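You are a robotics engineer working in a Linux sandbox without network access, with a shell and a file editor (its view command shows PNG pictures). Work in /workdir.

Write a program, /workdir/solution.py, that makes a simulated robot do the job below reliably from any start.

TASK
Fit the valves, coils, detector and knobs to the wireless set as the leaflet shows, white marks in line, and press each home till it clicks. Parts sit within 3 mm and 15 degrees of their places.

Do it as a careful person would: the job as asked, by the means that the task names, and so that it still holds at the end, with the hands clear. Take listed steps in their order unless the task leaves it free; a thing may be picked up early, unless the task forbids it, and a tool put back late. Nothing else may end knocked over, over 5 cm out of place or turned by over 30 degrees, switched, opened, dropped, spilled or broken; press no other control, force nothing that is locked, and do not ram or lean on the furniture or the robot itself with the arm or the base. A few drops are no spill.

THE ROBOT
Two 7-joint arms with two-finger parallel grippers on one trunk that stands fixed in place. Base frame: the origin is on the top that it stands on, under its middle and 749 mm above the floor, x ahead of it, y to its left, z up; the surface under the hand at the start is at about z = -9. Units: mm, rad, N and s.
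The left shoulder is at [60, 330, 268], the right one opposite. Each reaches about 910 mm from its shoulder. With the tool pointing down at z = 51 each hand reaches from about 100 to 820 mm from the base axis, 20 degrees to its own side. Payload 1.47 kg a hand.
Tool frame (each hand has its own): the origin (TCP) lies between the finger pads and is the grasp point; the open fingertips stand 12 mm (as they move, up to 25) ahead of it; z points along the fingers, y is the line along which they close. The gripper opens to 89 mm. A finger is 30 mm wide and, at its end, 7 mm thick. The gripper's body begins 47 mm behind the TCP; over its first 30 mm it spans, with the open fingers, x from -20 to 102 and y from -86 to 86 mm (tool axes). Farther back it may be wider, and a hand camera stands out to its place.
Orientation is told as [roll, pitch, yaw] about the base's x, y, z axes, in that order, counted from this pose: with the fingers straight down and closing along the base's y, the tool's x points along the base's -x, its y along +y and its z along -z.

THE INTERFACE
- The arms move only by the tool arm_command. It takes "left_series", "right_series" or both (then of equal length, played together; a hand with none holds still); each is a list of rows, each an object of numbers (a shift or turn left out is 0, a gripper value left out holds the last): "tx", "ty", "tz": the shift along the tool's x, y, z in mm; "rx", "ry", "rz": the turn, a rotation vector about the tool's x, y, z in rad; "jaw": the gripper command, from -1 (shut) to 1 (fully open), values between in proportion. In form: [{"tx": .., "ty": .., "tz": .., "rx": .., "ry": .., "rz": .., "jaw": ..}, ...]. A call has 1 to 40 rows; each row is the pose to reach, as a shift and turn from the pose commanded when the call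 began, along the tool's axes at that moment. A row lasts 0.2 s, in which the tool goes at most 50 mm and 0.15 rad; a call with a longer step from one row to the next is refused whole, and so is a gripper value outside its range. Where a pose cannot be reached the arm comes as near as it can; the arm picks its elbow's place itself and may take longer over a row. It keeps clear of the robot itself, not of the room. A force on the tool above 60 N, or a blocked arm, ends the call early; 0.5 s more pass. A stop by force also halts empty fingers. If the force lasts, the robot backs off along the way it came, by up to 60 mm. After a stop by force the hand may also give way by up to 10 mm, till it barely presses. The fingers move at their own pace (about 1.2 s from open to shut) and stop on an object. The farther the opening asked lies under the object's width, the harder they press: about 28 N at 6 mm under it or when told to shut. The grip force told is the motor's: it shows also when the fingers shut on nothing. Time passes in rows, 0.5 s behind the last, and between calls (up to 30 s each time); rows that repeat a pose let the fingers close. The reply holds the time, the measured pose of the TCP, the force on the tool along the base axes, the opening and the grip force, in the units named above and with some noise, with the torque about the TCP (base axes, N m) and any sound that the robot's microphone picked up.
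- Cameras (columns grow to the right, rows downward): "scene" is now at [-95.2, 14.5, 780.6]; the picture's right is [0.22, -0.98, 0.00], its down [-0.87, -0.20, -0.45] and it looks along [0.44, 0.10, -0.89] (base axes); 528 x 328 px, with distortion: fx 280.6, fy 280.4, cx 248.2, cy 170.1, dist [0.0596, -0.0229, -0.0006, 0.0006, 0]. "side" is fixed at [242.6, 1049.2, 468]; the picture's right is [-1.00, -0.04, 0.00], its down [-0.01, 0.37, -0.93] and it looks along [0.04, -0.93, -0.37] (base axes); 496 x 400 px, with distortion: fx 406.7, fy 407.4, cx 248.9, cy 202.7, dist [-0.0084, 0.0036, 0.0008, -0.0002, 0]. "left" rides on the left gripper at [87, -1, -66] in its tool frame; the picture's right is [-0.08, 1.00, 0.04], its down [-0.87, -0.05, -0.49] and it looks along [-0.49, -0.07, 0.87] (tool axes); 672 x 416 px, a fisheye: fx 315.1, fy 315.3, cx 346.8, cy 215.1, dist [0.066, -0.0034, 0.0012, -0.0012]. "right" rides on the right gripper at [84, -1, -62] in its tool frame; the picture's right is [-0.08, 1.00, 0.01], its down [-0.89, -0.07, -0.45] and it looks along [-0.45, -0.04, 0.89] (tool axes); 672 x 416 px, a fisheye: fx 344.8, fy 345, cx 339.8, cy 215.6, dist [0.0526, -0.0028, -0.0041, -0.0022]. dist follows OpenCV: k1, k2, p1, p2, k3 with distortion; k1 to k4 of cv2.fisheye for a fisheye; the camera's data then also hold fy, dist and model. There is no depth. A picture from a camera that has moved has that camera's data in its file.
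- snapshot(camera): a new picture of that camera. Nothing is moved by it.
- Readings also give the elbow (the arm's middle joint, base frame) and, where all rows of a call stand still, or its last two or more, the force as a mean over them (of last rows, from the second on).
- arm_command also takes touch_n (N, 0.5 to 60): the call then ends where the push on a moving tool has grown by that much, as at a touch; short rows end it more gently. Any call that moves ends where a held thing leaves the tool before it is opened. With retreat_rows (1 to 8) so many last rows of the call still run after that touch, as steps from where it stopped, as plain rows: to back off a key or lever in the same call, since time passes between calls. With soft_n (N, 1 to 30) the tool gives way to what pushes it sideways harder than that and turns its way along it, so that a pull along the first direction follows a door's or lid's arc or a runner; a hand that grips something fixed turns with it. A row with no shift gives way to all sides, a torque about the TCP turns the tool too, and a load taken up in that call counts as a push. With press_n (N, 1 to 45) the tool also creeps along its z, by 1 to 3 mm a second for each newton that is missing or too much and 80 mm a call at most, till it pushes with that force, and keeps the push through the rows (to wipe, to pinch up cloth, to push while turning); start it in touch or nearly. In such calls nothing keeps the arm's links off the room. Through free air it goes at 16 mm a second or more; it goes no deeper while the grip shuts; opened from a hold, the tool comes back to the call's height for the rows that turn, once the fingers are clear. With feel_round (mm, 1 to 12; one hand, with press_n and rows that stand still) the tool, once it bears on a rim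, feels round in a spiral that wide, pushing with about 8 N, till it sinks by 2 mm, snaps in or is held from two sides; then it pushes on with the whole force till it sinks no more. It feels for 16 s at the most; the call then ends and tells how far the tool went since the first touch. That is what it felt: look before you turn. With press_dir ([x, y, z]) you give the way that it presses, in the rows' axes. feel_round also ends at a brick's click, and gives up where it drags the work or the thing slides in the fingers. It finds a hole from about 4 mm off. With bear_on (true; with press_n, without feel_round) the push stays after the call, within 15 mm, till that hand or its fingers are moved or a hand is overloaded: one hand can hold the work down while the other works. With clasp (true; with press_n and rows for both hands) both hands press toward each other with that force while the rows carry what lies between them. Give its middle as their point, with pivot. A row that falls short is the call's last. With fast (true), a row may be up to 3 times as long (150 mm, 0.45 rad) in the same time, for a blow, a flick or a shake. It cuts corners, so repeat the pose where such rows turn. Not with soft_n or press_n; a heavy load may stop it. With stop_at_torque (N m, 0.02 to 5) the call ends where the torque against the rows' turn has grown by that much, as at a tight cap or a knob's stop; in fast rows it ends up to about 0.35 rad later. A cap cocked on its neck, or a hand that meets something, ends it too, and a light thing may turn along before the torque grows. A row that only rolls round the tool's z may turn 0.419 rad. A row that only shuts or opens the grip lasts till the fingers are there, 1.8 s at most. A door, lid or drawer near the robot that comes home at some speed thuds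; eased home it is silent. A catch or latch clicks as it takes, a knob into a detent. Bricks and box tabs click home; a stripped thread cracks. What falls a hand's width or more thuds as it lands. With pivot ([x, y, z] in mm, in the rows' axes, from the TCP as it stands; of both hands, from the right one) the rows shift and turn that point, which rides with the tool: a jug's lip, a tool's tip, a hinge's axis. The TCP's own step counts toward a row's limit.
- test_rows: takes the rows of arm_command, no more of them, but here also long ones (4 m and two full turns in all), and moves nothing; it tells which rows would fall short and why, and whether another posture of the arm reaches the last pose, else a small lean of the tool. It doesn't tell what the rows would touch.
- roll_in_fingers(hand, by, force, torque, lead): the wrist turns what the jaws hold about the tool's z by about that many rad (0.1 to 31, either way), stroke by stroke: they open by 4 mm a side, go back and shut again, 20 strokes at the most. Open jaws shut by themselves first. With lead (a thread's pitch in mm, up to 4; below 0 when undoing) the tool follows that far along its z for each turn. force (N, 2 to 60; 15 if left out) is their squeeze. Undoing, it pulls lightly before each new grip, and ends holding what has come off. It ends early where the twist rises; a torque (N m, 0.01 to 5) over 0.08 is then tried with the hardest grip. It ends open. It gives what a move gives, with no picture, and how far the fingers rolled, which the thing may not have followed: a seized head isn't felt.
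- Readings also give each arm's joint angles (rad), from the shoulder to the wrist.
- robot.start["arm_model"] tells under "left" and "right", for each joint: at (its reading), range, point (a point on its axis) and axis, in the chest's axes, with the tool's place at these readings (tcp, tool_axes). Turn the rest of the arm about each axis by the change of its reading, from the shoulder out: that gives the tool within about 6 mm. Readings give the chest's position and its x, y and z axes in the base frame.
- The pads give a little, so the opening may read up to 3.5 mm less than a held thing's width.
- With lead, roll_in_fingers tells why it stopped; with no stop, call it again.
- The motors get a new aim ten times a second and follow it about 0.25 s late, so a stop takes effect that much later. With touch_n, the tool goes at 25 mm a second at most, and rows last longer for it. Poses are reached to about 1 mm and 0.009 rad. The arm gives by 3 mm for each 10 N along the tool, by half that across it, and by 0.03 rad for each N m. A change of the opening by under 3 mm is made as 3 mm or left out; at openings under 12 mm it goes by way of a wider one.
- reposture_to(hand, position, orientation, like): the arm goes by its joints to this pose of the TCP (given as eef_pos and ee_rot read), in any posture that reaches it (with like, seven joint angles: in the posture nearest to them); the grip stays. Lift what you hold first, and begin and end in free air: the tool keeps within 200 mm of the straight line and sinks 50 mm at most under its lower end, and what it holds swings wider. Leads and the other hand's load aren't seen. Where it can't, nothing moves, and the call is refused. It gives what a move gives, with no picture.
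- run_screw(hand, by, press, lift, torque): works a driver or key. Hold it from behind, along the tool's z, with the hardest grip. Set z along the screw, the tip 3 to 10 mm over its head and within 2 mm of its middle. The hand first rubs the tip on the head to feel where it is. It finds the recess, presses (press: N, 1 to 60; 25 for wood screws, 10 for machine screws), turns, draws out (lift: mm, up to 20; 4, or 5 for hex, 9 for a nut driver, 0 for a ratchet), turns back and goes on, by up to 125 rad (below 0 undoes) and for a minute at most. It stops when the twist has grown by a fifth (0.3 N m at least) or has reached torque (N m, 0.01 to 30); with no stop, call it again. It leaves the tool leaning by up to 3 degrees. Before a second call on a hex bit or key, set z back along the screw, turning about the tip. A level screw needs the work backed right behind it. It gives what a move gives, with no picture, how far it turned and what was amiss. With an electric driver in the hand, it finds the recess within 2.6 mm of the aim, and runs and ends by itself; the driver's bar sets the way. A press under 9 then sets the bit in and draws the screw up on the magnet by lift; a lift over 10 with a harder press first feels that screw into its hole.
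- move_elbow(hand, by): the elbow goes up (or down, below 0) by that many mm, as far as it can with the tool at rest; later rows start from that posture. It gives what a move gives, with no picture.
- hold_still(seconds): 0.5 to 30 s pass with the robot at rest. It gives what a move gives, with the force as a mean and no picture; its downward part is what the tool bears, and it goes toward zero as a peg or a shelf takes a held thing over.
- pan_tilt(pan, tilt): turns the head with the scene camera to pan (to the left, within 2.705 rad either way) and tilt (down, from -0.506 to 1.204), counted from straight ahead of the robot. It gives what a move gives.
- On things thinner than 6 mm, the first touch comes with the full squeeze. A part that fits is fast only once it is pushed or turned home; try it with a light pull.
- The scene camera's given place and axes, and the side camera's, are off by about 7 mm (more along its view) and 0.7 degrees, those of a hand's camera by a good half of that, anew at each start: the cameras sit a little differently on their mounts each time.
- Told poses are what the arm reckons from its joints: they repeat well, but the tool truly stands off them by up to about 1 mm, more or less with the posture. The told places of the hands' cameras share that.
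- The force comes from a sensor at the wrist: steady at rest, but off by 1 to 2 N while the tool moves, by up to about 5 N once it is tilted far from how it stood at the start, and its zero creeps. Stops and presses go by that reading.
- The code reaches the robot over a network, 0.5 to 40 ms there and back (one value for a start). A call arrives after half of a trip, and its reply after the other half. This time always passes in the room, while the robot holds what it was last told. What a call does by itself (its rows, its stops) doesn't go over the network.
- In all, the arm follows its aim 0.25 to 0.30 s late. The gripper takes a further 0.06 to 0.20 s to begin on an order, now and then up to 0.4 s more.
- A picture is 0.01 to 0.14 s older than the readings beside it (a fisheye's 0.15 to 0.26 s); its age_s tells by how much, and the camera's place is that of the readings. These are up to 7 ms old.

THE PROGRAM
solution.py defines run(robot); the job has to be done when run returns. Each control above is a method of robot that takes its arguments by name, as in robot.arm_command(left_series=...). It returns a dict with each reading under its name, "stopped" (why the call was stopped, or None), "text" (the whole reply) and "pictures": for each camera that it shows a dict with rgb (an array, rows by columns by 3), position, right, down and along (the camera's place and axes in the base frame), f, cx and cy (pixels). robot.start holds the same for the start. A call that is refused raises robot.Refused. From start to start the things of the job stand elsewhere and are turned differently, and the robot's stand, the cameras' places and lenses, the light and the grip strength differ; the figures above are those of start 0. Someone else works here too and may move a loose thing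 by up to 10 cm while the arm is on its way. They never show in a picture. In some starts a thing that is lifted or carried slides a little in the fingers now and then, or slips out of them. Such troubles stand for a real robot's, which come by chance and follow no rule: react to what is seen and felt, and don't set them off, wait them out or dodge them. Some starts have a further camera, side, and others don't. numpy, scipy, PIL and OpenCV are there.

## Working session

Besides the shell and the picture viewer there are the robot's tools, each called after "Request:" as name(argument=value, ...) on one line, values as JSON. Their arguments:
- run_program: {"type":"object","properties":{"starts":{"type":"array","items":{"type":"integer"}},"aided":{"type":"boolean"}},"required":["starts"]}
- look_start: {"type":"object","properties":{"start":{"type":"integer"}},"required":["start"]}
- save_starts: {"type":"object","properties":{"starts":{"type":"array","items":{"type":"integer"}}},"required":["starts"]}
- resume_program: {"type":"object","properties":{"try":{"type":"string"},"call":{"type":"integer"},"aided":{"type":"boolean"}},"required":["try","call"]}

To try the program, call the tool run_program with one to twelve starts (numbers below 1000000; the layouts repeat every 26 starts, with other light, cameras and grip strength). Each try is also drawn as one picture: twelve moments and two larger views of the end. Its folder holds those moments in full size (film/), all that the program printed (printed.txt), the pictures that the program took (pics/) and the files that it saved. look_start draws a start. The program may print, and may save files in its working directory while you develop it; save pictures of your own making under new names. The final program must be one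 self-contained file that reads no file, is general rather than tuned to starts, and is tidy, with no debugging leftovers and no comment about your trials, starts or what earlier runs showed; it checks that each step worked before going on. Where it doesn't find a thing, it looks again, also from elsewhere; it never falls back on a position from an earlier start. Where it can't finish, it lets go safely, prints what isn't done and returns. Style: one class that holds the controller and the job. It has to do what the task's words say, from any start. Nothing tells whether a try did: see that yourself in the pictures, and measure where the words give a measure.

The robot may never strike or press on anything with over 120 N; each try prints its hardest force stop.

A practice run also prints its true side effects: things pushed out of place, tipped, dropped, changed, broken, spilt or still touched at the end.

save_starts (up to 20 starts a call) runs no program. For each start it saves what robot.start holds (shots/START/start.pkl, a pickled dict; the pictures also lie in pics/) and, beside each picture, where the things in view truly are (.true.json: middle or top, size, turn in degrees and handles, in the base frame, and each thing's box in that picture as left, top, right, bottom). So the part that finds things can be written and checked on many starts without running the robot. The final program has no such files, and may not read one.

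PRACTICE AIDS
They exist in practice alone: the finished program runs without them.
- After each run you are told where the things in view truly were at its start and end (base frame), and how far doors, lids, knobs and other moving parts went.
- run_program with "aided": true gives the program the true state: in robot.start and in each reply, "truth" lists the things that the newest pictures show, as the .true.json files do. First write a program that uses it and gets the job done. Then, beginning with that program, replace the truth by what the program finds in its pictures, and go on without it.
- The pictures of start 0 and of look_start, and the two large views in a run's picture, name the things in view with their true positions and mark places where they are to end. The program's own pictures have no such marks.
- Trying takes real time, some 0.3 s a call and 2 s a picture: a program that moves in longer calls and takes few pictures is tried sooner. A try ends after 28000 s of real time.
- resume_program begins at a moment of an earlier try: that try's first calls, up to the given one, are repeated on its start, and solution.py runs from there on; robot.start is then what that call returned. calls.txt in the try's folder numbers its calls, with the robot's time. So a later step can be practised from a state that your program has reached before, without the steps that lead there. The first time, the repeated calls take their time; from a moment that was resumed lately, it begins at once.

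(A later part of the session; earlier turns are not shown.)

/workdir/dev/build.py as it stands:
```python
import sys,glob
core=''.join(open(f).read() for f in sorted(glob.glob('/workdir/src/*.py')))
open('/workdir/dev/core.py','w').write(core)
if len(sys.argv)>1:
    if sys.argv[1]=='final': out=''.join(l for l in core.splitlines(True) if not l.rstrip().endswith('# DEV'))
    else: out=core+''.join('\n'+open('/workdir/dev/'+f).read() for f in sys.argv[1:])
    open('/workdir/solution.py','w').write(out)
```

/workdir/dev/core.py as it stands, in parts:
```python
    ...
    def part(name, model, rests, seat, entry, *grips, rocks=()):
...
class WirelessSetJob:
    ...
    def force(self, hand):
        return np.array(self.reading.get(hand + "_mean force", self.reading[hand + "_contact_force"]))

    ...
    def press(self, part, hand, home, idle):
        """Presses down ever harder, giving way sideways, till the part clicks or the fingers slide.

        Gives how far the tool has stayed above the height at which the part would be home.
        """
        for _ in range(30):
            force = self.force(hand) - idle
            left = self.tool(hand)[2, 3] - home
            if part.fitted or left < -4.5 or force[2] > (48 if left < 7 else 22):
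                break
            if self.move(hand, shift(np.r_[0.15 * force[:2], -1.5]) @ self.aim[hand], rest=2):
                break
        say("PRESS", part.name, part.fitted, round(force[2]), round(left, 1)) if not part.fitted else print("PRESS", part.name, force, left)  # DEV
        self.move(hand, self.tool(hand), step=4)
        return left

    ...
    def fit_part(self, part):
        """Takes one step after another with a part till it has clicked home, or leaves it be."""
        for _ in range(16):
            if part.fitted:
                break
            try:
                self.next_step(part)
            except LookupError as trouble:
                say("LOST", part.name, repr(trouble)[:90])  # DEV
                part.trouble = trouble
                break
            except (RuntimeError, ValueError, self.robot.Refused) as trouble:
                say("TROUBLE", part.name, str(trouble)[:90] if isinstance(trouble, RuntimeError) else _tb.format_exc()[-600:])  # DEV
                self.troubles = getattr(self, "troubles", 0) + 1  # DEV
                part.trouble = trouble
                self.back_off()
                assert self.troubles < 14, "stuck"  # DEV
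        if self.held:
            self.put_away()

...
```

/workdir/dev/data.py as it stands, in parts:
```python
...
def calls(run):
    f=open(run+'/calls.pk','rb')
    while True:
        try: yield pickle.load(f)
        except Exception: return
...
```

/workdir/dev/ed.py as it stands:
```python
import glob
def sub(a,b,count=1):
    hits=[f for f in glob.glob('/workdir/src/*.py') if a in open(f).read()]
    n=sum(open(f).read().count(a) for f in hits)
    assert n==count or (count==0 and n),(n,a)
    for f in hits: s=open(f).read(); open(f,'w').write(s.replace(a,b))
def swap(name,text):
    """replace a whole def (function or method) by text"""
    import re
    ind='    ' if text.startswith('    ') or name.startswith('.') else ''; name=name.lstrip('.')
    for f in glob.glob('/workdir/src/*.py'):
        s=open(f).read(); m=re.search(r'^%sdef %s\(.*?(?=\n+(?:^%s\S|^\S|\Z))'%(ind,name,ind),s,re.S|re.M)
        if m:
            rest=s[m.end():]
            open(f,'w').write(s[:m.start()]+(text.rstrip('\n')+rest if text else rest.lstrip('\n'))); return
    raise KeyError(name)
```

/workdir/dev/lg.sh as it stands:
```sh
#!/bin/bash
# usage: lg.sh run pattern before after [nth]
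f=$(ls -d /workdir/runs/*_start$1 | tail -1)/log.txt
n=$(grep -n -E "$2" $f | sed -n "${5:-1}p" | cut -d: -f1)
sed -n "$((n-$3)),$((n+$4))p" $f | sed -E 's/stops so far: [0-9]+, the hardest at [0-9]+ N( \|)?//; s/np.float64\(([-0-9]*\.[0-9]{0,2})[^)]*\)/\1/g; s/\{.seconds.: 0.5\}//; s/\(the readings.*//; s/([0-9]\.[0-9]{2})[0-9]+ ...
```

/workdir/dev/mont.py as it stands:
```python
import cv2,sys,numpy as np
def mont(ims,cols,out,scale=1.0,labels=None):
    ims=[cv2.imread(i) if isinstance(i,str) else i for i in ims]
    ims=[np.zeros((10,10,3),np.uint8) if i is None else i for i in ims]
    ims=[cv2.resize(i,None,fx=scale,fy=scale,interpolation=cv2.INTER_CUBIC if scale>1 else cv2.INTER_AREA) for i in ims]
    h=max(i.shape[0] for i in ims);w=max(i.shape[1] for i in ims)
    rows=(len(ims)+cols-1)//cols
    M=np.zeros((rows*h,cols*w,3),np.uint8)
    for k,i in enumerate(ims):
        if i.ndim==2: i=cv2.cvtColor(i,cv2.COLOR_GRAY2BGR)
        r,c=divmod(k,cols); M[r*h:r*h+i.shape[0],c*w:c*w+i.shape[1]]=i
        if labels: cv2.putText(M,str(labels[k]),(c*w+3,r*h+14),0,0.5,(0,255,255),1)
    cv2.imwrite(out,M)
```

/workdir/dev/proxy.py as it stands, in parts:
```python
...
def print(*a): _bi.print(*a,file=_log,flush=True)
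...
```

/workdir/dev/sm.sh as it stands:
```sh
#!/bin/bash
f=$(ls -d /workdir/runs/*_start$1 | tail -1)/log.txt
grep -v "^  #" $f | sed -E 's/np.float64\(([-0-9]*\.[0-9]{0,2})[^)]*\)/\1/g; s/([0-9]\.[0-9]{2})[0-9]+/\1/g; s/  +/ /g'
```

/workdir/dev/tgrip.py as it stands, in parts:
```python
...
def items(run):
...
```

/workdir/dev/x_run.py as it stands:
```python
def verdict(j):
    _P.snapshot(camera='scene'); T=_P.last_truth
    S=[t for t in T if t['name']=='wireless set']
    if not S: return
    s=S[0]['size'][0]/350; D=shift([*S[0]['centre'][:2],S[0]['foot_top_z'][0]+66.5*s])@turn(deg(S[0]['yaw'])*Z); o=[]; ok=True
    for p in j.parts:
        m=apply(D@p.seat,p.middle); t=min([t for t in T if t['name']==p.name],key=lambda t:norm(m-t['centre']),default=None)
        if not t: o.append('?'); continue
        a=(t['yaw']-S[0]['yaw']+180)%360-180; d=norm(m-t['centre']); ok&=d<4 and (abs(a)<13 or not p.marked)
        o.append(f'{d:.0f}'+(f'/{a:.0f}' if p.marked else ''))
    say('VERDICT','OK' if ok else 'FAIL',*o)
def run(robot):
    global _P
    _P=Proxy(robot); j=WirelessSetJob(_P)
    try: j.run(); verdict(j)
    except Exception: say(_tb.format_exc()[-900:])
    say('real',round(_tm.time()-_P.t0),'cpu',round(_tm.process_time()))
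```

```bash
cd /workdir/dev; ./sm.sh 392 | sed -n 1,95p | cut -c1-170
```

```text
spot crystal detector [(0.74, 1, -0.0), (0.52, 1, -0.0), (-0.0, 31, 1.0)]
spot tuning knob [(0.68, 1, 1.0), (0.45, 1, 1.0), (0.3, 6, -0.34)]
located OFF [-0.41 0.39 0.55] yaw -1.0 tilt 0
mark 4.0 0.68
PLAN tuning knob left True 0.3 (0, 0.1) [280.68 514.32 -2.02] [262.98 154.48 62.8 ]
confirm 0.86 (0.81, 0.04)
 both 0.81 (0.44, 9.15) low 0.03 [ 0. -0. 1.] OFF [ 0.23 -0.09 0.57] yaw 0.2 tilt 0
in hand 0.79 1.04
grip [-0.2 0.26 -0.2 ] [ 0.01 0. -0. ] OFF [0.02 0.58 0.27] yaw 0.3 tilt 0
GOAL tuning knob True 0.2 [262.98 154.48 62.8 ]
in hand 0.69 0.94
grip [-0.08 0.46 -0.08] [ 0.01 0. -0. ] OFF [0.01 0.43 0.76] yaw 0.5 tilt 0
deck 0.85 [-0.59 0.26 -0. ]
in hand 0.74 0.99
grip [ 0. 0.07 -0. ] [ 0. 0. -0.] OFF [-0. 0.54 1.37] yaw -0.0 tilt 0
deck 0.81 [0.1 0.03 0.01]
probe [0. 0.] 5.6
PRESS tuning knob [-2.72 2.08 34.3 ] -3.22
spot tuning knob [(0.61, 1, 1.0), (0.41, 1, 1.0), (0.25, 6, -0.34)]
located OFF [-0.25 0.89 0.54] yaw 0.8 tilt 0
mark 0.0 0.60
PLAN tuning knob left True 2.0 (30, 0.4) [ 93.64 494.93 -2.04] [281.86 45.62 62.81]
confirm 0.76 (1.31, 0.00)
 both 0.65 (0.59, 0.00) low 0.00 [-0. 0. 1.] OFF [ 0.62 -0.1 0.54] yaw 2.1 tilt 0
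TROUBLE tuning knob the fingers missed it
spot tuning knob [(0.4, 61, 1.0), (0.18, 56, -0.94), (0.12, 50, -0.59)]
located OFF [-30.7 52.01 0.54] yaw 52.3 tilt 0
mark 310.0 0.68
PLAN tuning knob left True 1.0 (15, 0.2) [ 63.2 545.95 -2.03] [281.86 45.62 62.81]
confirm 0.76 (0.85, 0.03)
 both 0.79 (0.58, 0.00) low 0.00 [ 0. -0. 1.] OFF [-31.22 52.57 0.54] yaw 0.4 tilt 0
in hand 0.90 1.15
grip [-0.09 0.73 -0.09] [ 0.01 0. -0. ] OFF [-31.51 52.19 55.49] yaw 0.5 tilt 0
GOAL tuning knob True 0.8 [281.86 45.62 62.81]
in hand 0.43 0.68
grip [ 0. -0.15 0. ] [ 0. 0. -0.] OFF [ 19.59 -108.06 68.91] yaw 0.2 tilt 0
deck 0.87 [0.46 0.11 0. ]
in hand 0.42 SLID 0.68
grip [4.78 0.19 0.51] [ 0.36 14.15 -0.01] OFF [ 19.08 -109.47 25.13] yaw 0.2 tilt 0
deck 0.83 [-0.28 0.24 -0. ]
probe [0. 0.] -1.9
probe [ 0.3 -1.67] -1.6
probe [-0.3 1.67] -2.3
probe [-1.33 -1.1 ] -1.6
probe [ 1.63 -0.57] -1.5
probe [-1.63 0.57] -2.3
probe [1.33 1.1 ] -2.2
probe [ 0.59 -3.35] 4.9
PRESS tuning knob False 25 7.5
TROUBLE tuning knob it did not find its way in
GOAL tuning knob True 0.0 [282.04 45.97 62.81]
in hand 0.61 0.86
grip [-0.17 0.04 -0.16] [ 0. 0. -0.] OFF [ 19.5 -108.24 68.14] yaw 1.1 tilt 0
deck 0.85 [ 0.02 -0.47 -0. ]
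in hand 0.66 0.91
grip [-0.03 -0.06 -0.03] [ 0. 0. -0.] OFF [ 19. -108. 25.18] yaw 1.2 tilt 0
deck 0.80 [0.2 0.73 0. ]
probe [0. 0.] -1.8
probe [ 0.29 -1.67] -1.5
probe [-0.29 1.67] -1.9
probe [-1.33 -1.1 ] -1.5
probe [ 1.62 -0.58] -1.4
probe [-1.62 0.58] -1.9
probe [1.33 1.1 ] -1.9
probe [ 0.59 -3.35] 4.8
PRESS tuning knob False 23 7.4
TROUBLE tuning knob it did not find its way in
GOAL tuning knob True 3.0 [281.99 46.26 62.81]
in hand 0.65 0.90
grip [-0.14 0.03 -0.13] [ 0. 0. -0.] OFF [ 19.23 -108.51 68.82] yaw 0.2 tilt 0
deck 0.86 [-0.19 -0.54 -0. ]
in hand 0.71 0.96
grip [-0.07 -0.03 -0.06] [ 0. 0. -0.] OFF [ 19.23 -107.34 24.48] yaw 0.2 tilt 0
deck 0.80 [0.02 0.81 0. ]
probe [0. 0.] -1.6
probe [ 0.29 -1.67] -1.4
probe [-0.29 1.67] -1.8
probe [-1.33 -1.1 ] -1.4
probe [ 1.62 -0.58] -1.5
probe [-1.62 0.58] -1.5
probe [1.33 1.1 ] -1.4
probe [ 0.59 -3.35] 5.3
PRESS tuning knob False 23 7.3
TROUBLE tuning knob it did not find its way in
GOAL tuning knob False 5.0 [300.12 596. -2.03]
in hand 0.61 0.86
grip [-0.23 -0.01 -0.22] [ 0. 0. -0.] OFF [205.78 102.27 56.25] yaw 108.1 tilt 0
spot crystal detector [(0.62, 1, 0.0), (0.43, 1, -0.0), (0.13, 24, 1.0)]
spot tuning knob [(0.64, 4, 1.0), (0.41, 4, 1.0), (0.25, 5, -0.89)]
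located OFF [202.15 103.15 0.54] yaw 119.3 tilt 0
mark 0.0 0.76
PLAN tuning knob left True 0.2 (0, 0.1) [296.17 597.03 -2.03] [281.83 46.53 62.81]
confirm 0.84 (1.01, 0.00)
 both 0.75 (0.40, 0.00) low -0.00 [ 0. -0. 1.] OFF [202.81 102.36 0.53] yaw 120.0 tilt 0
in hand 0.90 1.15
```

```bash
cd /workdir/dev; ./lg.sh 392 "PRESS blue" 16 3 | cut -c1-170; ./lg.sh 392 "PRESS tuning knob False" 10 3 | cut -c1-170
```

```text
  mark in hand 2.0 0.95
grip [-0.08  0.04 -0.07] [ 0.01  0.01 -2.  ] OFF [0.9  1.7  1.15] yaw 1.3 tilt 0
deck 0.86 [-0.06  0.41  0.01]
  #828 line_up/move/follow l t1196.6 p[360.6, 61.6, 151.9] F[0.1, 0.6, -0.3] w34.1 g27.1  
  #829 line_up/move/follow l t1197.6 p[360.7, 60.4, 153.0] F[0.2, 0.9, -0.3] w34.1 g27.2  
  #830 line_up/move/follow l t1198.5 p[359.6, 61.3, 152.6] F[0.0, 0.6, -0.3] w34.1 g27.1  
  #831 feel_in/move/follow l t1200.5 p[360.4, 61.1, 144.0] F[-0.4, 1.9, 2.0] w34.1 g27.6 {'touch_n': 5} 
probe [0. 0.] 4.8
  #832 press/move/follow l t1201.7 p[360.4, 60.9, 143.2] F[-0.1, 1.6, 3.5] w34.1 g27.2  
  #833 press/move/follow l t1202.8 p[360.3, 61.3, 140.3] F[0.3, 0.9, 0.8] w34.1 g27.7  
  #834 press/move/follow l t1204.0 p[360.3, 61.3, 139.9] F[0.0, 1.1, 2.0] w34.1 g27.9  
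  #835 press/move/follow l t1205.2 p[360.5, 61.2, 139.3] F[-0.6, 1.8, 3.6] w34.1 g27.6  
  #836 press/move/follow l t1206.3 p[360.9, 61.2, 138.5] F[-1.0, 2.3, 5.4] w34.1 g27.4  
  #837 press/move/follow l t1207.5 p[361.1, 61.4, 138.0] F[-1.3, 1.6, 7.1] w34.1 g27.1  
  #838 press/move/follow l t1208.7 p[360.9, 61.1, 137.4] F[-0.8, 2.1, 8.8] w34.1 g27.6  
  #839 press/move/follow l t1209.8 p[360.5, 61.4, 134.2] F[0.5, 0.9, 4.9] w34.1 g27.1  heard: snap
PRESS blue valve [0.52 0.15 5.39] 1.36
  #840 press/move/follow l t1210.6 p[360.7, 61.4, 134.2] F[0.7, 0.5, 0.1] w34.1 g27.6  
  #841 insert/let_go/set_jaw l t1212.0 p[360.7, 61.4, 134.2] F[0.1, 0.9, -0.1] w43.6 g0.0  
  #842 rise/move/follow l t1213.5 p[360.7, 61.2, 190.0] F[0.0, 0.8, -0.4] w43.6 g0.0  
  #200 line_up/move/follow l t301.1 p[282.9, 44.9, 114.6] F[0.2, -0.4, -0.2] w26.4 g24.1  
  #201 feel_in/move/follow l t303.1 p[283.2, 43.7, 105.4] F[-0.4, -2.1, 3.1] w26.4 g24.1 {'touch_n': 5} 
probe [ 0.59 -3.35] 4.9
  #202 press/move/follow l t304.2 p[283.2, 43.7, 105.3] F[-1.7, -0.5, 7.2] w26.4 g23.6  
  #203 press/move/follow l t305.4 p[283.2, 43.7, 105.3] F[-2.6, 0.4, 9.5] w26.4 g24.4  
  #204 press/move/follow l t306.6 p[283.2, 43.7, 105.3] F[-4.2, 2.3, 14.3] w26.4 g24.2  
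  #205 press/move/follow l t307.7 p[283.2, 43.7, 105.3] F[-2.9, 3.9, 16.3] w26.4 g23.8  
  #206 press/move/follow l t308.9 p[283.1, 43.7, 105.3] F[-3.7, 3.9, 19.9] w26.4 g23.9  
  #207 press/move/follow l t310.0 p[283.0, 43.8, 105.2] F[-2.1, 3.2, 20.5] w26.4 g24.1  
  #208 press/move/follow l t311.2 p[283.0, 43.7, 105.1] F[-3.3, 4.9, 24.9] w26.4 g23.9  
PRESS tuning knob False 25 7.5
  #209 press/move/follow l t312.4 p[282.9, 43.8, 105.0] F[-0.9, -0.2, 3.3] w26.0 g23.7  
TROUBLE tuning knob it did not find its way in
  #210 rise/move/follow l t313.7 p[282.7, 43.4, 144.5] F[0.3, -0.4, -0.2] w26.0 g23.8  
```

```bash
cd /workdir/dev; cat > tmp.py <<'E'
from data import *
import re,collections
D=collections.defaultdict(list)
for r in sorted(glob.glob('/workdir/runs/02[346]_*')):
    L=open(r+'/log.txt').read()
    if 'VERDICT OK' not in L: continue
    for nm,kw,x in calls(r): last=x
    T=last['truth']; S=[t for t in T if t['name']=='wireless set'][0]; s=S['size'][0]/350
    for m in re.finditer(r'^PRESS (\w+ \w+) \[(.*)\] (\S+)',L,re.M):
        t=[t for t in T if t['name']==m[1]]
        if len(t)==1: D[m[1] if 'valve' not in m[1] else 'valve'].append((float(m[3]),float(m[2].split()[2]),(t[0]['centre'][2]-S['foot_top_z'][0])/s))
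    D['tk']+=[(0,0,(t['centre'][2]-S['foot_top_z'][0])/s) for t in T if t['name']=='tuning knob']
print(T[0])
for k,v in D.items():
    v=np.array(v); v[:,2]-=np.median(v[:,2]); print(k,len(v),np.percentile(v,[0,10,50,90,100],axis=0).T.round(1).tolist()); print('  highest',v[np.argsort(-v[:,2])[:5]].round(1).tolist())
E
OMP_NUM_THREADS=1 python3 tmp.py
```

```text
{'name': 'wireless set', 'centre': [324.0, -45.0, 35.0], 'size': [339.0, 175.0, 80.0], 'yaw': -91.0, 'tilt': 0, 'foot_top_z': [-5.0, 75.0]}
small knob 35 [[-3.8, -1.1, 0.1, 0.7, 0.8], [5.5, 13.1, 22.9, 37.7, 41.1], [-0.6, -0.3, 0.0, 0.8, 1.1]]
  highest [[0.8, 5.8, 1.1], [0.5, 25.8, 0.9], [0.7, 18.1, 0.9], [-3.8, 21.8, 0.9], [0.1, 20.4, 0.7]]
crystal detector 35 [[-3.4, -0.8, 1.0, 1.8, 2.9], [6.2, 7.6, 17.5, 37.0, 40.5], [-0.9, -0.6, 0.0, 0.3, 0.6]]
  highest [[-0.5, 37.0, 0.6], [1.0, 7.5, 0.4], [1.3, 27.3, 0.3], [1.4, 9.9, 0.3], [1.9, 21.0, 0.3]]
purple coil 35 [[-0.9, -0.5, 0.8, 1.3, 3.1], [3.0, 4.7, 12.4, 22.6, 23.5], [-0.7, -0.6, 0.0, 0.6, 0.9]]
  highest [[0.5, 11.0, 0.9], [1.9, 20.9, 0.7], [0.8, 20.7, 0.7], [0.8, 23.5, 0.6], [1.3, 12.4, 0.5]]
orange coil 37 [[-2.1, -0.3, 1.0, 1.4, 2.1], [3.9, 6.2, 15.2, 22.2, 24.6], [-0.7, -0.5, 0.0, 0.3, 0.5]]
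  highest [[-0.5, 17.3, 0.5], [2.1, 3.9, 0.5], [0.4, 9.3, 0.5], [0.6, 20.2, 0.3], [0.6, 15.2, 0.3]]
valve 140 [[-0.5, -0.3, 0.1, 1.2, 4.7], [3.4, 4.6, 8.8, 14.8, 21.4], [-0.7, -0.5, 0.0, 0.9, 1.4]]
  highest [[1.4, 5.4, 1.4], [0.9, 4.7, 1.4], [1.7, 4.2, 1.4], [1.4, 4.3, 1.4], [4.7, 4.8, 1.2]]
tk 70 [[0.0, 0.0, 0.0, 0.0, 0.0], [0.0, 0.0, 0.0, 0.0, 0.0], [-0.6, -0.3, 0.0, 0.9, 1.1]]
  highest [[0.0, 0.0, 1.1], [0.0, 0.0, 1.1], [0.0, 0.0, 0.9], [0.0, 0.0, 0.9], [0.0, 0.0, 0.9]]
```

```bash
cd /workdir/dev; cat > tmp.py <<'E'
from ed import *
sub('''            if part.fitted or left < -4.5 or force[2] > (48 if left < 7 else 22):
''','''            if left < -4.5 or force[2] > (8 if part.fitted else 48 if left < 7 else 22):
''')
sub("for _ in range(16):","for _ in range(24):")
E
python3 tmp.py; python3 build.py proxy.py x_run.py
```

```text
(no output)
```

Request:
run_program(starts=[416,417,419,420,421,423,424,425,427,428,429,430], aided=true)

```text
start 416: the program ran to its end; ended at 1074 s after 699 calls; force stops 0; side effects: none; picture: runs/027_start416/film.png
truly, at the start (base frame, mm): wireless set middle [314.0, 73.0, 33.0], turned -101.0 degrees; green valve middle [154.0, 78.0, 8.0], turned 49.0 degrees; red valve middle [85.0, -190.0, 8.0], turned 84.0 degrees; blue valve middle [147.0, -58.0, 8.0], turned -36.0 degrees; yellow valve middle [450.0, -45.0, 8.0], turned -55.0 degrees; orange coil middle [398.0, 388.0, 0.0], turned -50.0 degrees; purple coil middle [224.0, 430.0, 0.0], turned -3.0 degrees; crystal detector middle [611.0, 448.0, 0.0], turned 75.0 degrees; tuning knob middle [603.0, 256.0, 3.0], turned -5.0 degrees; small knob middle [148.0, 255.0, 3.0], turned 75.0 degrees; tuning knob middle [509.0, 388.0, 3.0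], turned 139.0 degrees; leaflet middle [607.0, 17.0, 114.0], turned -102.0 degrees; coil block middle [387.0, 308.0, 1.0], turned -105.0 degrees
truly, at the end (base frame, mm): wireless set middle [314.0, 73.0, 33.0], turned -101.0 degrees; green valve middle [345.0, -3.0, 101.0], turned -100.0 degrees; red valve middle [368.0, 121.0, 101.0], turned -99.0 degrees; blue valve middle [333.0, -65.0, 101.0], turned -101.0 degrees; yellow valve middle [356.0, 59.0, 101.0], turned -101.0 degrees; orange coil middle [381.0, 189.0, 102.0], turned -100.0 degrees; purple coil middle [301.0, 204.0, 96.0], turned -100.0 degrees; crystal detector middle [288.0, 135.0, 83.0], turned -100.0 degrees; tuning knob middle [252.0, -50.0, 72.0], turned -101.0 degrees; small knob middle [263.0, 8.0, 72.0], turned 73.0 degrees; tuning knob middle [274.0, 66.0, 72.0], turned -100.0 degrees
VERDICT OK 1/1 1/0 1 2 2 2 1/2 1/0 1/1 1/0
real 1651 cpu 174

start 417: the program ran to its end; ended at 1850 s after 1195 calls; force stops 0; side effects: none; picture: runs/027_start417/film.png
truly, at the start (base frame, mm): wireless set middle [314.0, 96.0, 39.0], turned -80.0 degrees; green valve middle [551.0, -213.0, 13.0], turned 116.0 degrees; red valve middle [396.0, -318.0, 13.0], turned 145.0 degrees; blue valve middle [276.0, -244.0, 19.0], turned 165.0 degrees; yellow valve middle [210.0, -150.0, 13.0], turned -131.0 degrees; orange coil middle [400.0, 382.0, 5.0], turned -43.0 degrees; purple coil middle [475.0, 446.0, 5.0], turned -162.0 degrees; crystal detector middle [254.0, 486.0, 5.0], turned 84.0 degrees; tuning knob middle [58.0, 202.0, 8.0], turned -75.0 degrees; small knob middle [90.0, 475.0, 8.0], turned 89.0 degrees; tuning knob middle [323.0, 491.0, 8.0], turned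 -157.0 degrees; leaflet middle [574.0, 144.0, 127.0], turned -85.0 degrees; valve block middle [358.0, -190.0, 2.0], turned -81.0 degrees
truly, at the end (base frame, mm): wireless set middle [315.0, 96.0, 39.0], turned -80.0 degrees; green valve middle [371.0, 36.0, 107.0], turned -80.0 degrees; red valve middle [348.0, 160.0, 107.0], turned -80.0 degrees; blue valve middle [382.0, -26.0, 107.0], turned -78.0 degrees; yellow valve middle [359.0, 98.0, 107.0], turned -79.0 degrees; orange coil middle [336.0, 230.0, 108.0], turned -80.0 degrees; purple coil middle [255.0, 215.0, 102.0], turned -79.0 degrees; crystal detector middle [236.0, 133.0, 75.0], turned -70.0 degrees; tuning knob middle [300.0, -41.0, 78.0], turned -80.0 degrees; small knob middle [290.0, 17.0, 78.0], turned 13.0 degrees; tuning knob middle [279.0, 75.0, 78.0], turned -79.0 degrees
TROUBLE tuning knob it is no longer where it was
PRESS tuning knob False 24 -4.6
PRESS small knob False 26 -6.0
TROUBLE crystal detector it slipped out of the fingers
LOST crystal detector LookupError('it is nowhere to be seen')
TROUBLE orange coil it slipped out of the fingers
LOST crystal detector LookupError('it is nowhere to be seen')
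NOT FITTED crystal detector
VERDICT FAIL 1/1 1/0 1 37 2 2 2/0 2/1 1/0 1/2
real 2436 cpu 328

start 419: the program ran to its end; ended at 1433 s after 967 calls; force stops 1, the hardest at 60 N; side effects: none; picture: runs/027_start419/film.png
truly, at the start (base frame, mm): wireless set middle [296.0, -15.0, 39.0], turned -80.0 degrees; green valve middle [545.0, -218.0, 16.0], turned -87.0 degrees; red valve middle [231.0, -337.0, 16.0], turned 145.0 degrees; blue valve middle [432.0, -442.0, 16.0], turned -126.0 degrees; yellow valve middle [498.0, -287.0, 16.0], turned 94.0 degrees; orange coil middle [421.0, 207.0, 8.0], turned 161.0 degrees; purple coil middle [422.0, 415.0, 8.0], turned -87.0 degrees; crystal detector middle [426.0, 59.0, 8.0], turned 78.0 degrees; tuning knob middle [62.0, 84.0, 11.0], turned 99.0 degrees; small knob middle [341.0, 334.0, 11.0], turned -127.0 degrees; tuning knob middle [226.0, 351.0, 11.0], turned 177.0 degrees; coil block middle [294.0, 235.0, 38.0], turned 98.0 degrees; leaflet middle [617.0, 54.0, 127.0], turned -77.0 degrees; valve block middle [359.0, -309.0, 6.0], turned -76.0 degrees
truly, at the end (base frame, mm): wireless set middle [296.0, -15.0, 39.0], turned -80.0 degrees; green valve middle [348.0, -72.0, 103.0], turned -79.0 degrees; red valve middle [329.0, 44.0, 103.0], turned -82.0 degrees; blue valve middle [358.0, -130.0, 103.0], turned -80.0 degrees; yellow valve middle [338.0, -14.0, 103.0], turned -81.0 degrees; orange coil middle [318.0, 109.0, 104.0], turned -81.0 degrees; purple coil middle [243.0, 96.0, 98.0], turned -81.0 degrees; crystal detector middle [254.0, 31.0, 86.0], turned 100.0 degrees; tuning knob middle [281.0, -143.0, 76.0], turned -92.0 degrees; small knob middle [272.0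, -89.0, 76.0], turned 156.0 degrees; tuning knob middle [263.0, -34.0, 76.0], turned -79.0 degrees
PRESS tuning knob False 26 7.2
TROUBLE tuning knob it did not find its way in
TROUBLE purple coil it did not find its way in
VERDICT OK 1/1 1/-12 1 1 2 2 1/-2 1/-1 1/1 1/0
real 1987 cpu 183

start 420: the program ran to its end; ended at 1193 s after 786 calls; force stops 0; side effects: none; picture: runs/027_start420/film.png
truly, at the start (base frame, mm): 
truly, at the end (base frame, mm): wireless set middle [297.0, 206.0, 41.0], turned -80.0 degrees; green valve middle [352.0, 148.0, 107.0], turned -80.0 degrees; red valve middle [330.0, 269.0, 107.0], turned -79.0 degrees; blue valve middle [363.0, 88.0, 107.0], turned -80.0 degrees; yellow valve middle [341.0, 208.0, 107.0], turned -79.0 degrees; orange coil middle [318.0, 336.0, 108.0], turned -79.0 degrees; purple coil middle [240.0, 322.0, 102.0], turned -80.0 degrees; crystal detector middle [252.0, 255.0, 90.0], turned -80.0 degrees; tuning knob middle [263.0, 186.0, 79.0], turned -81.0 degrees; small knob middle [273.0, 130.0, 79.0], turned 82.0 degrees; tuning knob middle [284.0, 73.0, 79.0], turned -79.0 degrees
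PRESS tuning knob False 27 -5.0
PRESS small knob False 12 -8.2
TROUBLE yellow valve it slipped out of the fingers
VERDICT OK 1/-1 2/1 1 1 1 1 1/1 0/1 1/0 1/0
real 1851 cpu 198

start 421: the program ran to its end; ended at 1223 s after 821 calls; force stops 0; side effects: none; picture: runs/027_start421/film.png
truly, at the start (base frame, mm): wireless set middle [247.0, 51.0, 42.0], turned 78.0 degrees; green valve middle [448.0, -126.0, 16.0], turned 93.0 degrees; red valve middle [148.0, -256.0, 16.0], turned 172.0 degrees; blue valve middle [439.0, -382.0, 16.0], turned 137.0 degrees; yellow valve middle [466.0, -250.0, 16.0], turned -86.0 degrees; orange coil middle [385.0, 442.0, 7.0], turned 51.0 degrees; purple coil middle [658.0, 390.0, 7.0], turned 162.0 degrees; crystal detector middle [454.0, -6.0, 7.0], turned -171.0 degrees; tuning knob middle [467.0, 160.0, 10.0], turned -98.0 degrees; small knob middle [192.0, 294.0, 10.0], turned -4.0 degrees; tuning knob middle [562.0, 346.0, 10.0], turned 91.0 degrees; coil block middle [406.0, 300.0, 8.0], turned -101.0 degrees; leaflet middle [651.0, -52.0, 135.0], turned -96.0 degrees; valve block middle [312.0, -250.0, 4.0], turned -103.0 degrees
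truly, at the end (base frame, mm): wireless set middle [247.0, 51.0, 42.0], turned 78.0 degrees; green valve middle [216.0, 133.0, 114.0], turned 79.0 degrees; red valve middle [190.0, 2.0, 114.0], turned 78.0 degrees; blue valve middle [230.0, 198.0, 114.0], turned 77.0 degrees; yellow valve middle [203.0, 67.0, 114.0], turned 77.0 degrees; orange coil middle [173.0, -71.0, 115.0], turned -102.0 degrees; purple coil middle [258.0, -88.0, 109.0], turned -102.0 degrees; crystal detector middle [273.0, -16.0, 95.0], turned -102.0 degrees; tuning knob middle [316.0, 180.0, 83.0], turned 79.0 degrees; small knob middle [303.0, 119.0, 83.0], turned -4.0 degrees; tuning knob middle [290.0, 58.0, 83.0], turned 79.0 degrees
TROUBLE yellow valve it slipped out of the fingers
VERDICT OK 1/1 1/1 1 2 2 2 2/0 1/-1 1/1 1/-1
real 1811 cpu 205

start 423: the program ran to its end; ended at 1262 s after 828 calls; force stops 0; side effects: none; picture: runs/027_start423/film.png
truly, at the start (base frame, mm): wireless set middle [365.0, 90.0, 33.0], turned -98.0 degrees; green valve middle [413.0, -198.0, 10.0], turned 123.0 degrees; red valve middle [95.0, -115.0, 10.0], turned -70.0 degrees; blue valve middle [157.0, -9.0, 10.0], turned -37.0 degrees; yellow valve middle [231.0, -295.0, 10.0], turned -67.0 degrees; orange coil middle [294.0, 478.0, 2.0], turned 62.0 degrees; purple coil middle [651.0, 455.0, 2.0], turned 167.0 degrees; crystal detector middle [164.0, 172.0, 2.0], turned -47.0 degrees; tuning knob middle [519.0, 423.0, 5.0], turned 3.0 degrees; small knob middle [591.0, 280.0, 5.0], turned -52.0 degrees; tuning knob middle [418.0, 472.0, 5.0], turned 29.0 degrees; leaflet middle [659.0, -18.0, 130.0], turned -109.0 degrees; valve block middle [294.0, -190.0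, 0.0], turned -104.0 degrees; coil block middle [434.0, 336.0, 3.0], turned -103.0 degrees
truly, at the end (base frame, mm): wireless set middle [365.0, 90.0, 33.0], turned -98.0 degrees; green valve middle [396.0, 20.0, 96.0], turned -98.0 degrees; red valve middle [413.0, 136.0, 96.0], turned -99.0 degrees; blue valve middle [388.0, -37.0, 96.0], turned -98.0 degrees; yellow valve middle [405.0, 78.0, 96.0], turned -97.0 degrees; orange coil middle [423.0, 200.0, 97.0], turned -98.0 degrees; purple coil middle [348.0, 211.0, 91.0], turned -99.0 degrees; crystal detector middle [339.0, 147.0, 79.0], turned -99.0 degrees; tuning knob middle [327.0, 82.0, 69.0], turned -97.0 degrees; small knob middle [320.0, 28.0, 69.0], turned -56.0 degrees; tuning knob middle [312.0, -26.0, 69.0], turned -99.0 degrees
PRESS small knob False 26 -6.4
VERDICT OK 1/1 1/-1 1 1 1 2 1/-1 1/1 1/0 1/0
real 1881 cpu 185

start 424: the program ran to its end; ended at 1011 s after 694 calls; force stops 0; side effects: none; picture: runs/027_start424/film.png
truly, at the start (base frame, mm): wireless set middle [280.0, 203.0, 39.0], turned 87.0 degrees; green valve middle [269.0, -207.0, 13.0], turned -106.0 degrees; red valve middle [405.0, -39.0, 13.0], turned 8.0 degrees; blue valve middle [261.0, -116.0, 46.0], turned -108.0 degrees; yellow valve middle [86.0, -6.0, 13.0], turned -175.0 degrees; orange coil middle [188.0, 607.0, 4.0], turned 101.0 degrees; purple coil middle [139.0, 487.0, 4.0], turned 87.0 degrees; crystal detector middle [332.0, 570.0, 5.0], turned -91.0 degrees; tuning knob middle [402.0, 678.0, 8.0], turned 66.0 degrees; small knob middle [430.0, 349.0, 8.0], turned -23.0 degrees; tuning knob middle [410.0, 542.0, 8.0], turned 80.0 degrees; leaflet middle [581.0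, 170.0, 131.0], turned -93.0 degrees; valve block middle [305.0, -88.0, 1.0], turned -100.0 degrees
truly, at the end (base frame, mm): wireless set middle [280.0, 203.0, 39.0], turned 87.0 degrees; green valve middle [238.0, 277.0, 109.0], turned 86.0 degrees; red valve middle [231.0, 146.0, 109.0], turned 86.0 degrees; blue valve middle [242.0, 342.0, 109.0], turned 88.0 degrees; yellow valve middle [235.0, 211.0, 110.0], turned 86.0 degrees; orange coil middle [227.0, 74.0, 110.0], turned -93.0 degrees; purple coil middle [311.0, 70.0, 104.0], turned -94.0 degrees; crystal detector middle [315.0, 142.0, 91.0], turned -93.0 degrees; tuning knob middle [321.0, 216.0, 79.0], turned 89.0 degrees; small knob middle [324.0, 277.0, 79.0], turned -27.0 degrees; tuning knob middle [327.0, 338.0, 79.0], turned 85.0 degrees
drag yellow valve [  22. -148.    0.] [-0.46 -0.12 -0.88]
VERDICT OK 1/2 0/-2 1 2 1 1 1/-1 2/-1 1/-1 1/1
real 1542 cpu 173

start 425: the program ran to its end; ended at 1094 s after 735 calls; force stops 0; side effects: none; picture: runs/027_start425/film.png
truly, at the start (base frame, mm): wireless set middle [311.0, 131.0, 38.0], turned -92.0 degrees; green valve middle [347.0, -306.0, 15.0], turned -180.0 degrees; red valve middle [434.0, -94.0, 15.0], turned -176.0 degrees; blue valve middle [147.0, -94.0, 15.0], turned 73.0 degrees; yellow valve middle [146.0, 12.0, 15.0], turned 148.0 degrees; orange coil middle [334.0, 519.0, 8.0], turned -109.0 degrees; purple coil middle [570.0, 452.0, 8.0], turned 86.0 degrees; crystal detector middle [194.0, 361.0, 8.0], turned 84.0 degrees; tuning knob middle [166.0, 488.0, 11.0], turned 147.0 degrees; small knob middle [428.0, 214.0, 11.0], turned -6.0 degrees; tuning knob middle [519.0, 375.0, 11.0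], turned 72.0 degrees; leaflet middle [608.0, 18.0, 136.0], turned -98.0 degrees; valve block middle [321.0, -156.0, 5.0], turned -92.0 degrees; coil block middle [347.0, 389.0, 9.0], turned -89.0 degrees
truly, at the end (base frame, mm): wireless set middle [311.0, 131.0, 38.0], turned -92.0 degrees; green valve middle [350.0, 66.0, 101.0], turned -92.0 degrees; red valve middle [352.0, 182.0, 101.0], turned -92.0 degrees; blue valve middle [348.0, 8.0, 101.0], turned -92.0 degrees; yellow valve middle [352.0, 124.0, 101.0], turned -91.0 degrees; orange coil middle [355.0, 246.0, 102.0], turned -92.0 degrees; purple coil middle [281.0, 248.0, 96.0], turned -92.0 degrees; crystal detector middle [279.0, 184.0, 84.0], turned -91.0 degrees; tuning knob middle [272.0, 10.0, 74.0], turned -92.0 degrees; small knob middle [274.0, 65.0, 74.0], turned -10.0 degrees; tuning knob middle [275.0, 119.0, 74.0], turned -91.0 degrees
drag crystal detector [-64. 211.   0.] [-0.46 -0.12 -0.88]
VERDICT OK 0/1 1/0 1 1 1 2 2/0 0/1 0/0 0/0
real 1636 cpu 174

start 427: the program ran to its end; ended at 953 s after 604 calls; force stops 1, the hardest at 60 N; side effects: none; picture: runs/027_start427/film.png
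truly, at the start (base frame, mm): wireless set middle [528.0, 36.0, 37.0], turned -107.0 degrees; green valve middle [372.0, -185.0, 14.0], turned 44.0 degrees; red valve middle [241.0, 102.0, 14.0], turned 63.0 degrees; blue valve middle [128.0, -143.0, 14.0], turned -7.0 degrees; yellow valve middle [243.0, -185.0, 14.0], turned 135.0 degrees; orange coil middle [555.0, -247.0, 7.0], turned 179.0 degrees; purple coil middle [671.0, -74.0, 7.0], turned -93.0 degrees; crystal detector middle [900.0, -369.0, 7.0], turned -44.0 degrees; tuning knob middle [749.0, -338.0, 10.0], turned -23.0 degrees; small knob middle [814.0, 69.0, 10.0], turned 99.0 degrees; tuning knob middle [764.0, -443.0, 10.0], turned 43.0 degrees; leaflet middle [407.0, -412.0, 134.0], turned 173.0 degrees; valve block middle [213.0, -45.0, 4.0], turned 123.0 degrees; coil block middle [730.0, -197.0, 8.0], turned 164.0 degrees
truly, at the end (base frame, mm): wireless set middle [519.0, 40.0, 37.0], turned -108.0 degrees; green valve middle [372.0, -185.0, 14.0], turned 44.0 degrees; red valve middle [241.0, 102.0, 14.0], turned 63.0 degrees; blue valve middle [128.0, -143.0, 14.0], turned -7.0 degrees; yellow valve middle [243.0, -185.0, 14.0], turned 135.0 degrees; orange coil middle [555.0, -247.0, 7.0], turned 179.0 degrees; purple coil middle [490.0, 174.0, 70.0], turned 71.0 degrees; crystal detector middle [503.0, 101.0, 84.0], turned 73.0 degrees; tuning knob middle [448.0, -66.0, 74.0], turned -108.0 degrees; small knob middle [465.0, -14.0, 74.0], turned -12.0 degrees; tuning knob middle [481.0, 38.0, 74.0], turned -107.0 degrees; valve block middle [213.0, -45.0, 4.0], turned 123.0 degrees
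drag crystal detector [-31. 147.   0.] [ 0.64  0.   -0.77]
PRESS crystal detector False 0 5.4
PRESS purple coil False 22 -5.2
PRESS purple coil False 0 -7.8
TROUBLE purple coil it does not click
PRESS purple coil False 20 -6.6
PRESS purple coil False 0 -7.6
TROUBLE purple coil it does not click
PRESS purple coil False 10 -14.6
PRESS purple coil False 0 -7.9
TROUBLE purple coil it does not click
TROUBLE purple coil it is no longer where it was
TROUBLE purple coil it is no longer where it was
TROUBLE purple coil it is no longer where it was
TROUBLE purple coil it is no longer where it was
TROUBLE purple coil it is no longer where it was
TROUBLE purple coil it is no longer where it was
TROUBLE purple coil it is no longer where it was
TROUBLE purple coil it is no longer where it was
TROUBLE purple coil it is no longer where it was
TROUBLE purple coil it is no longer where it was
TROUBLE purple coil it is no longer where it was
raceback (most recent call last):
  File "solution.py", line 1920, in fit_part
    self.next_step(part)
    ~~~~~~~~~~~~~~^^^^^^
  File "solution.py", line 1912, in next_step
    self.take(part)
    ~~~~~~~~~^^^^^^
  File "solution.py", line 1688, in take
    self.confirm(part, self.look(hand))
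    ~~~~~~~~~~~~^^^^^^^^^^^^^^^^^^^^^^^
  File "solution.py", line 1476, in confirm
    raise RuntimeError("it is no longer where it was")
RuntimeError: it is no longer where it was

During handling of the above exception, another exception occurred:

Traceback (most recent call last):
  File "solution.py", line 2025, in run
    try: j.run(); verdict(j)
         ~~~~~^^
  File "solution.py", line 1948, in run
    self.fit_part(part)
    ~~~~~~~~~~~~~^^^^^^
  File "solution.py", line 1930, in fit_part
    assert self.troubles < 14, "stuck"  # DEV
           ^^^^^^^^^^^^^^^^^^
AssertionError: stuck

real 1514 cpu 204

start 428: the program ran to its end; ended at 1127 s after 724 calls; force stops 0; side effects: none; picture: runs/027_start428/film.png
truly, at the start (base frame, mm): wireless set middle [266.0, -113.0, 34.0], turned -95.0 degrees; green valve middle [379.0, -339.0, 10.0], turned -149.0 degrees; red valve middle [386.0, -175.0, 11.0], turned 149.0 degrees; blue valve middle [72.0, -153.0, 10.0], turned -44.0 degrees; yellow valve middle [348.0, -546.0, 10.0], turned -86.0 degrees; orange coil middle [548.0, 184.0, 3.0], turned 72.0 degrees; purple coil middle [411.0, 20.0, 3.0], turned -4.0 degrees; crystal detector middle [397.0, -79.0, 3.0], turned -32.0 degrees; tuning knob middle [132.0, 198.0, 6.0], turned 174.0 degrees; small knob middle [53.0, 218.0, 6.0], turned 41.0 degrees; tuning knob middle [374.0, 375.0, 6.0], turned -68.0 degrees; leaflet middle [583.0, -164.0, 122.0], turned -105.0 degrees; coil block middle [321.0, 144.0, 4.0], turned -118.0 degrees; valve block middle [258.0, -393.0, 0.0], turned -94.0 degrees
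truly, at the end (base frame, mm): wireless set middle [266.0, -113.0, 34.0], turned -95.0 degrees; green valve middle [302.0, -181.0, 97.0], turned -96.0 degrees; red valve middle [313.0, -64.0, 97.0], turned -96.0 degrees; blue valve middle [296.0, -239.0, 97.0], turned -95.0 degrees; yellow valve middle [307.0, -122.0, 97.0], turned -95.0 degrees; orange coil middle [319.0, 1.0, 98.0], turned -95.0 degrees; purple coil middle [244.0, 8.0, 92.0], turned -95.0 degrees; crystal detector middle [238.0, -57.0, 81.0], turned -95.0 degrees; tuning knob middle [230.0, -122.0, 70.0], turned -94.0 degrees; small knob middle [224.0, -177.0, 70.0], turned 120.0 degrees; tuning knob middle [219.0, -231.0, 70.0], turned -95.0 degrees
drag crystal detector [103. 109.   0.] [ 0.  0. -1.]
drag purple coil [30.  4.  0.] [ 0. -0. -1.]
VERDICT OK 1/1 1/0 1 2 2 2 1/-1 0/0 1/-1 1/0
real 1682 cpu 186

start 429: the program ran to its end; ended at 1274 s after 828 calls; force stops 0; side effects: none; picture: runs/027_start429/film.png
truly, at the start (base frame, mm): wireless set middle [321.0, -77.0, 38.0], turned -105.0 degrees; green valve middle [463.0, -78.0, 12.0], turned 160.0 degrees; red valve middle [38.0, -145.0, 12.0], turned 136.0 degrees; blue valve middle [165.0, -423.0, 12.0], turned -159.0 degrees; yellow valve middle [389.0, -360.0, 12.0], turned 114.0 degrees; orange coil middle [586.0, 190.0, 4.0], turned -173.0 degrees; purple coil middle [312.0, 439.0, 4.0], turned 165.0 degrees; crystal detector middle [139.0, 201.0, 4.0], turned 176.0 degrees; tuning knob middle [510.0, 166.0, 7.0], turned 31.0 degrees; small knob middle [249.0, 221.0, 7.0], turned -7.0 degrees; tuning knob middle [446.0, 289.0, 7.0], turned 177.0 degrees; leaflet middle [597.0, -122.0,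 122.0], turned -102.0 degrees; coil block middle [387.0, 195.0, 5.0], turned -107.0 degrees; valve block middle [257.0, -383.0, 1.0], turned -82.0 degrees
truly, at the end (base frame, mm): wireless set middle [321.0, -77.0, 38.0], turned -105.0 degrees; green valve middle [347.0, -157.0, 107.0], turned -105.0 degrees; red valve middle [380.0, -32.0, 107.0], turned -105.0 degrees; blue valve middle [331.0, -219.0, 107.0], turned -105.0 degrees; yellow valve middle [364.0, -94.0, 107.0], turned -106.0 degrees; orange coil middle [399.0, 37.0, 108.0], turned -105.0 degrees; purple coil middle [318.0, 59.0, 102.0], turned 75.0 degrees; crystal detector middle [300.0, -11.0, 89.0], turned 75.0 degrees; tuning knob middle [248.0, -197.0, 78.0], turned -106.0 degrees; small knob middle [264.0, -139.0, 78.0], turned 64.0 degrees; tuning knob middle [279.0, -81.0, 78.0], turned -104.0 degrees
TROUBLE small knob the fingers missed it
drag green valve [ 70. 209.   0.] [-0.  0. -1.]
drag blue valve [  27. -147.    0.] [-0.12  0.46 -0.88]
VERDICT OK 1/1 1/-1 2 2 2 2 1/0 1/-1 1/0 1/0
real 1918 cpu 207

start 430: the program ran to its end; ended at 1055 s after 728 calls; force stops 0; side effects: none; picture: runs/027_start430/film.png
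truly, at the start (base frame, mm): wireless set middle [307.0, 75.0, 39.0], turned 79.0 degrees; green valve middle [460.0, -73.0, 13.0], turned -13.0 degrees; red valve middle [416.0, -185.0, 14.0], turned -103.0 degrees; blue valve middle [287.0, -366.0, 13.0], turned -174.0 degrees; yellow valve middle [103.0, -103.0, 13.0], turned 141.0 degrees; orange coil middle [419.0, 470.0, 5.0], turned 30.0 degrees; purple coil middle [494.0, 221.0, 5.0], turned 103.0 degrees; crystal detector middle [272.0, 385.0, 6.0], turned 52.0 degrees; tuning knob middle [195.0, 430.0, 9.0], turned 3.0 degrees; small knob middle [92.0, 166.0, 9.0], turned 138.0 degrees; tuning knob middle [571.0, 411.0, 9.0], turned -174.0 degrees; leaflet middle [628.0, 1.0, 137.0], turned -104.0 degrees; coil block middle [406.0, 314.0, 7.0], turned -95.0 degrees; valve block middle [258.0, -210.0, 3.0], turned -86.0 degrees
truly, at the end (base frame, mm): wireless set middle [307.0, 75.0, 39.0], turned 79.0 degrees; green valve middle [277.0, 151.0, 107.0], turned 80.0 degrees; red valve middle [254.0, 27.0, 107.0], turned 78.0 degrees; blue valve middle [288.0, 213.0, 107.0], turned 79.0 degrees; yellow valve middle [265.0, 89.0, 107.0], turned 80.0 degrees; orange coil middle [240.0, -42.0, 108.0], turned -101.0 degrees; purple coil middle [319.0, -57.0, 102.0], turned 79.0 degrees; crystal detector middle [332.0, 12.0, 89.0], turned -101.0 degrees; tuning knob middle [370.0, 197.0, 78.0], turned 79.0 degrees; small knob middle [359.0, 140.0, 78.0], turned 111.0 degrees; tuning knob middle [348.0, 82.0, 78.0], turned 79.0 degrees
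VERDICT OK 1/0 0/0 1 1 1 2 2/-1 1/1 1/1 0/0
real 1634 cpu 174
```

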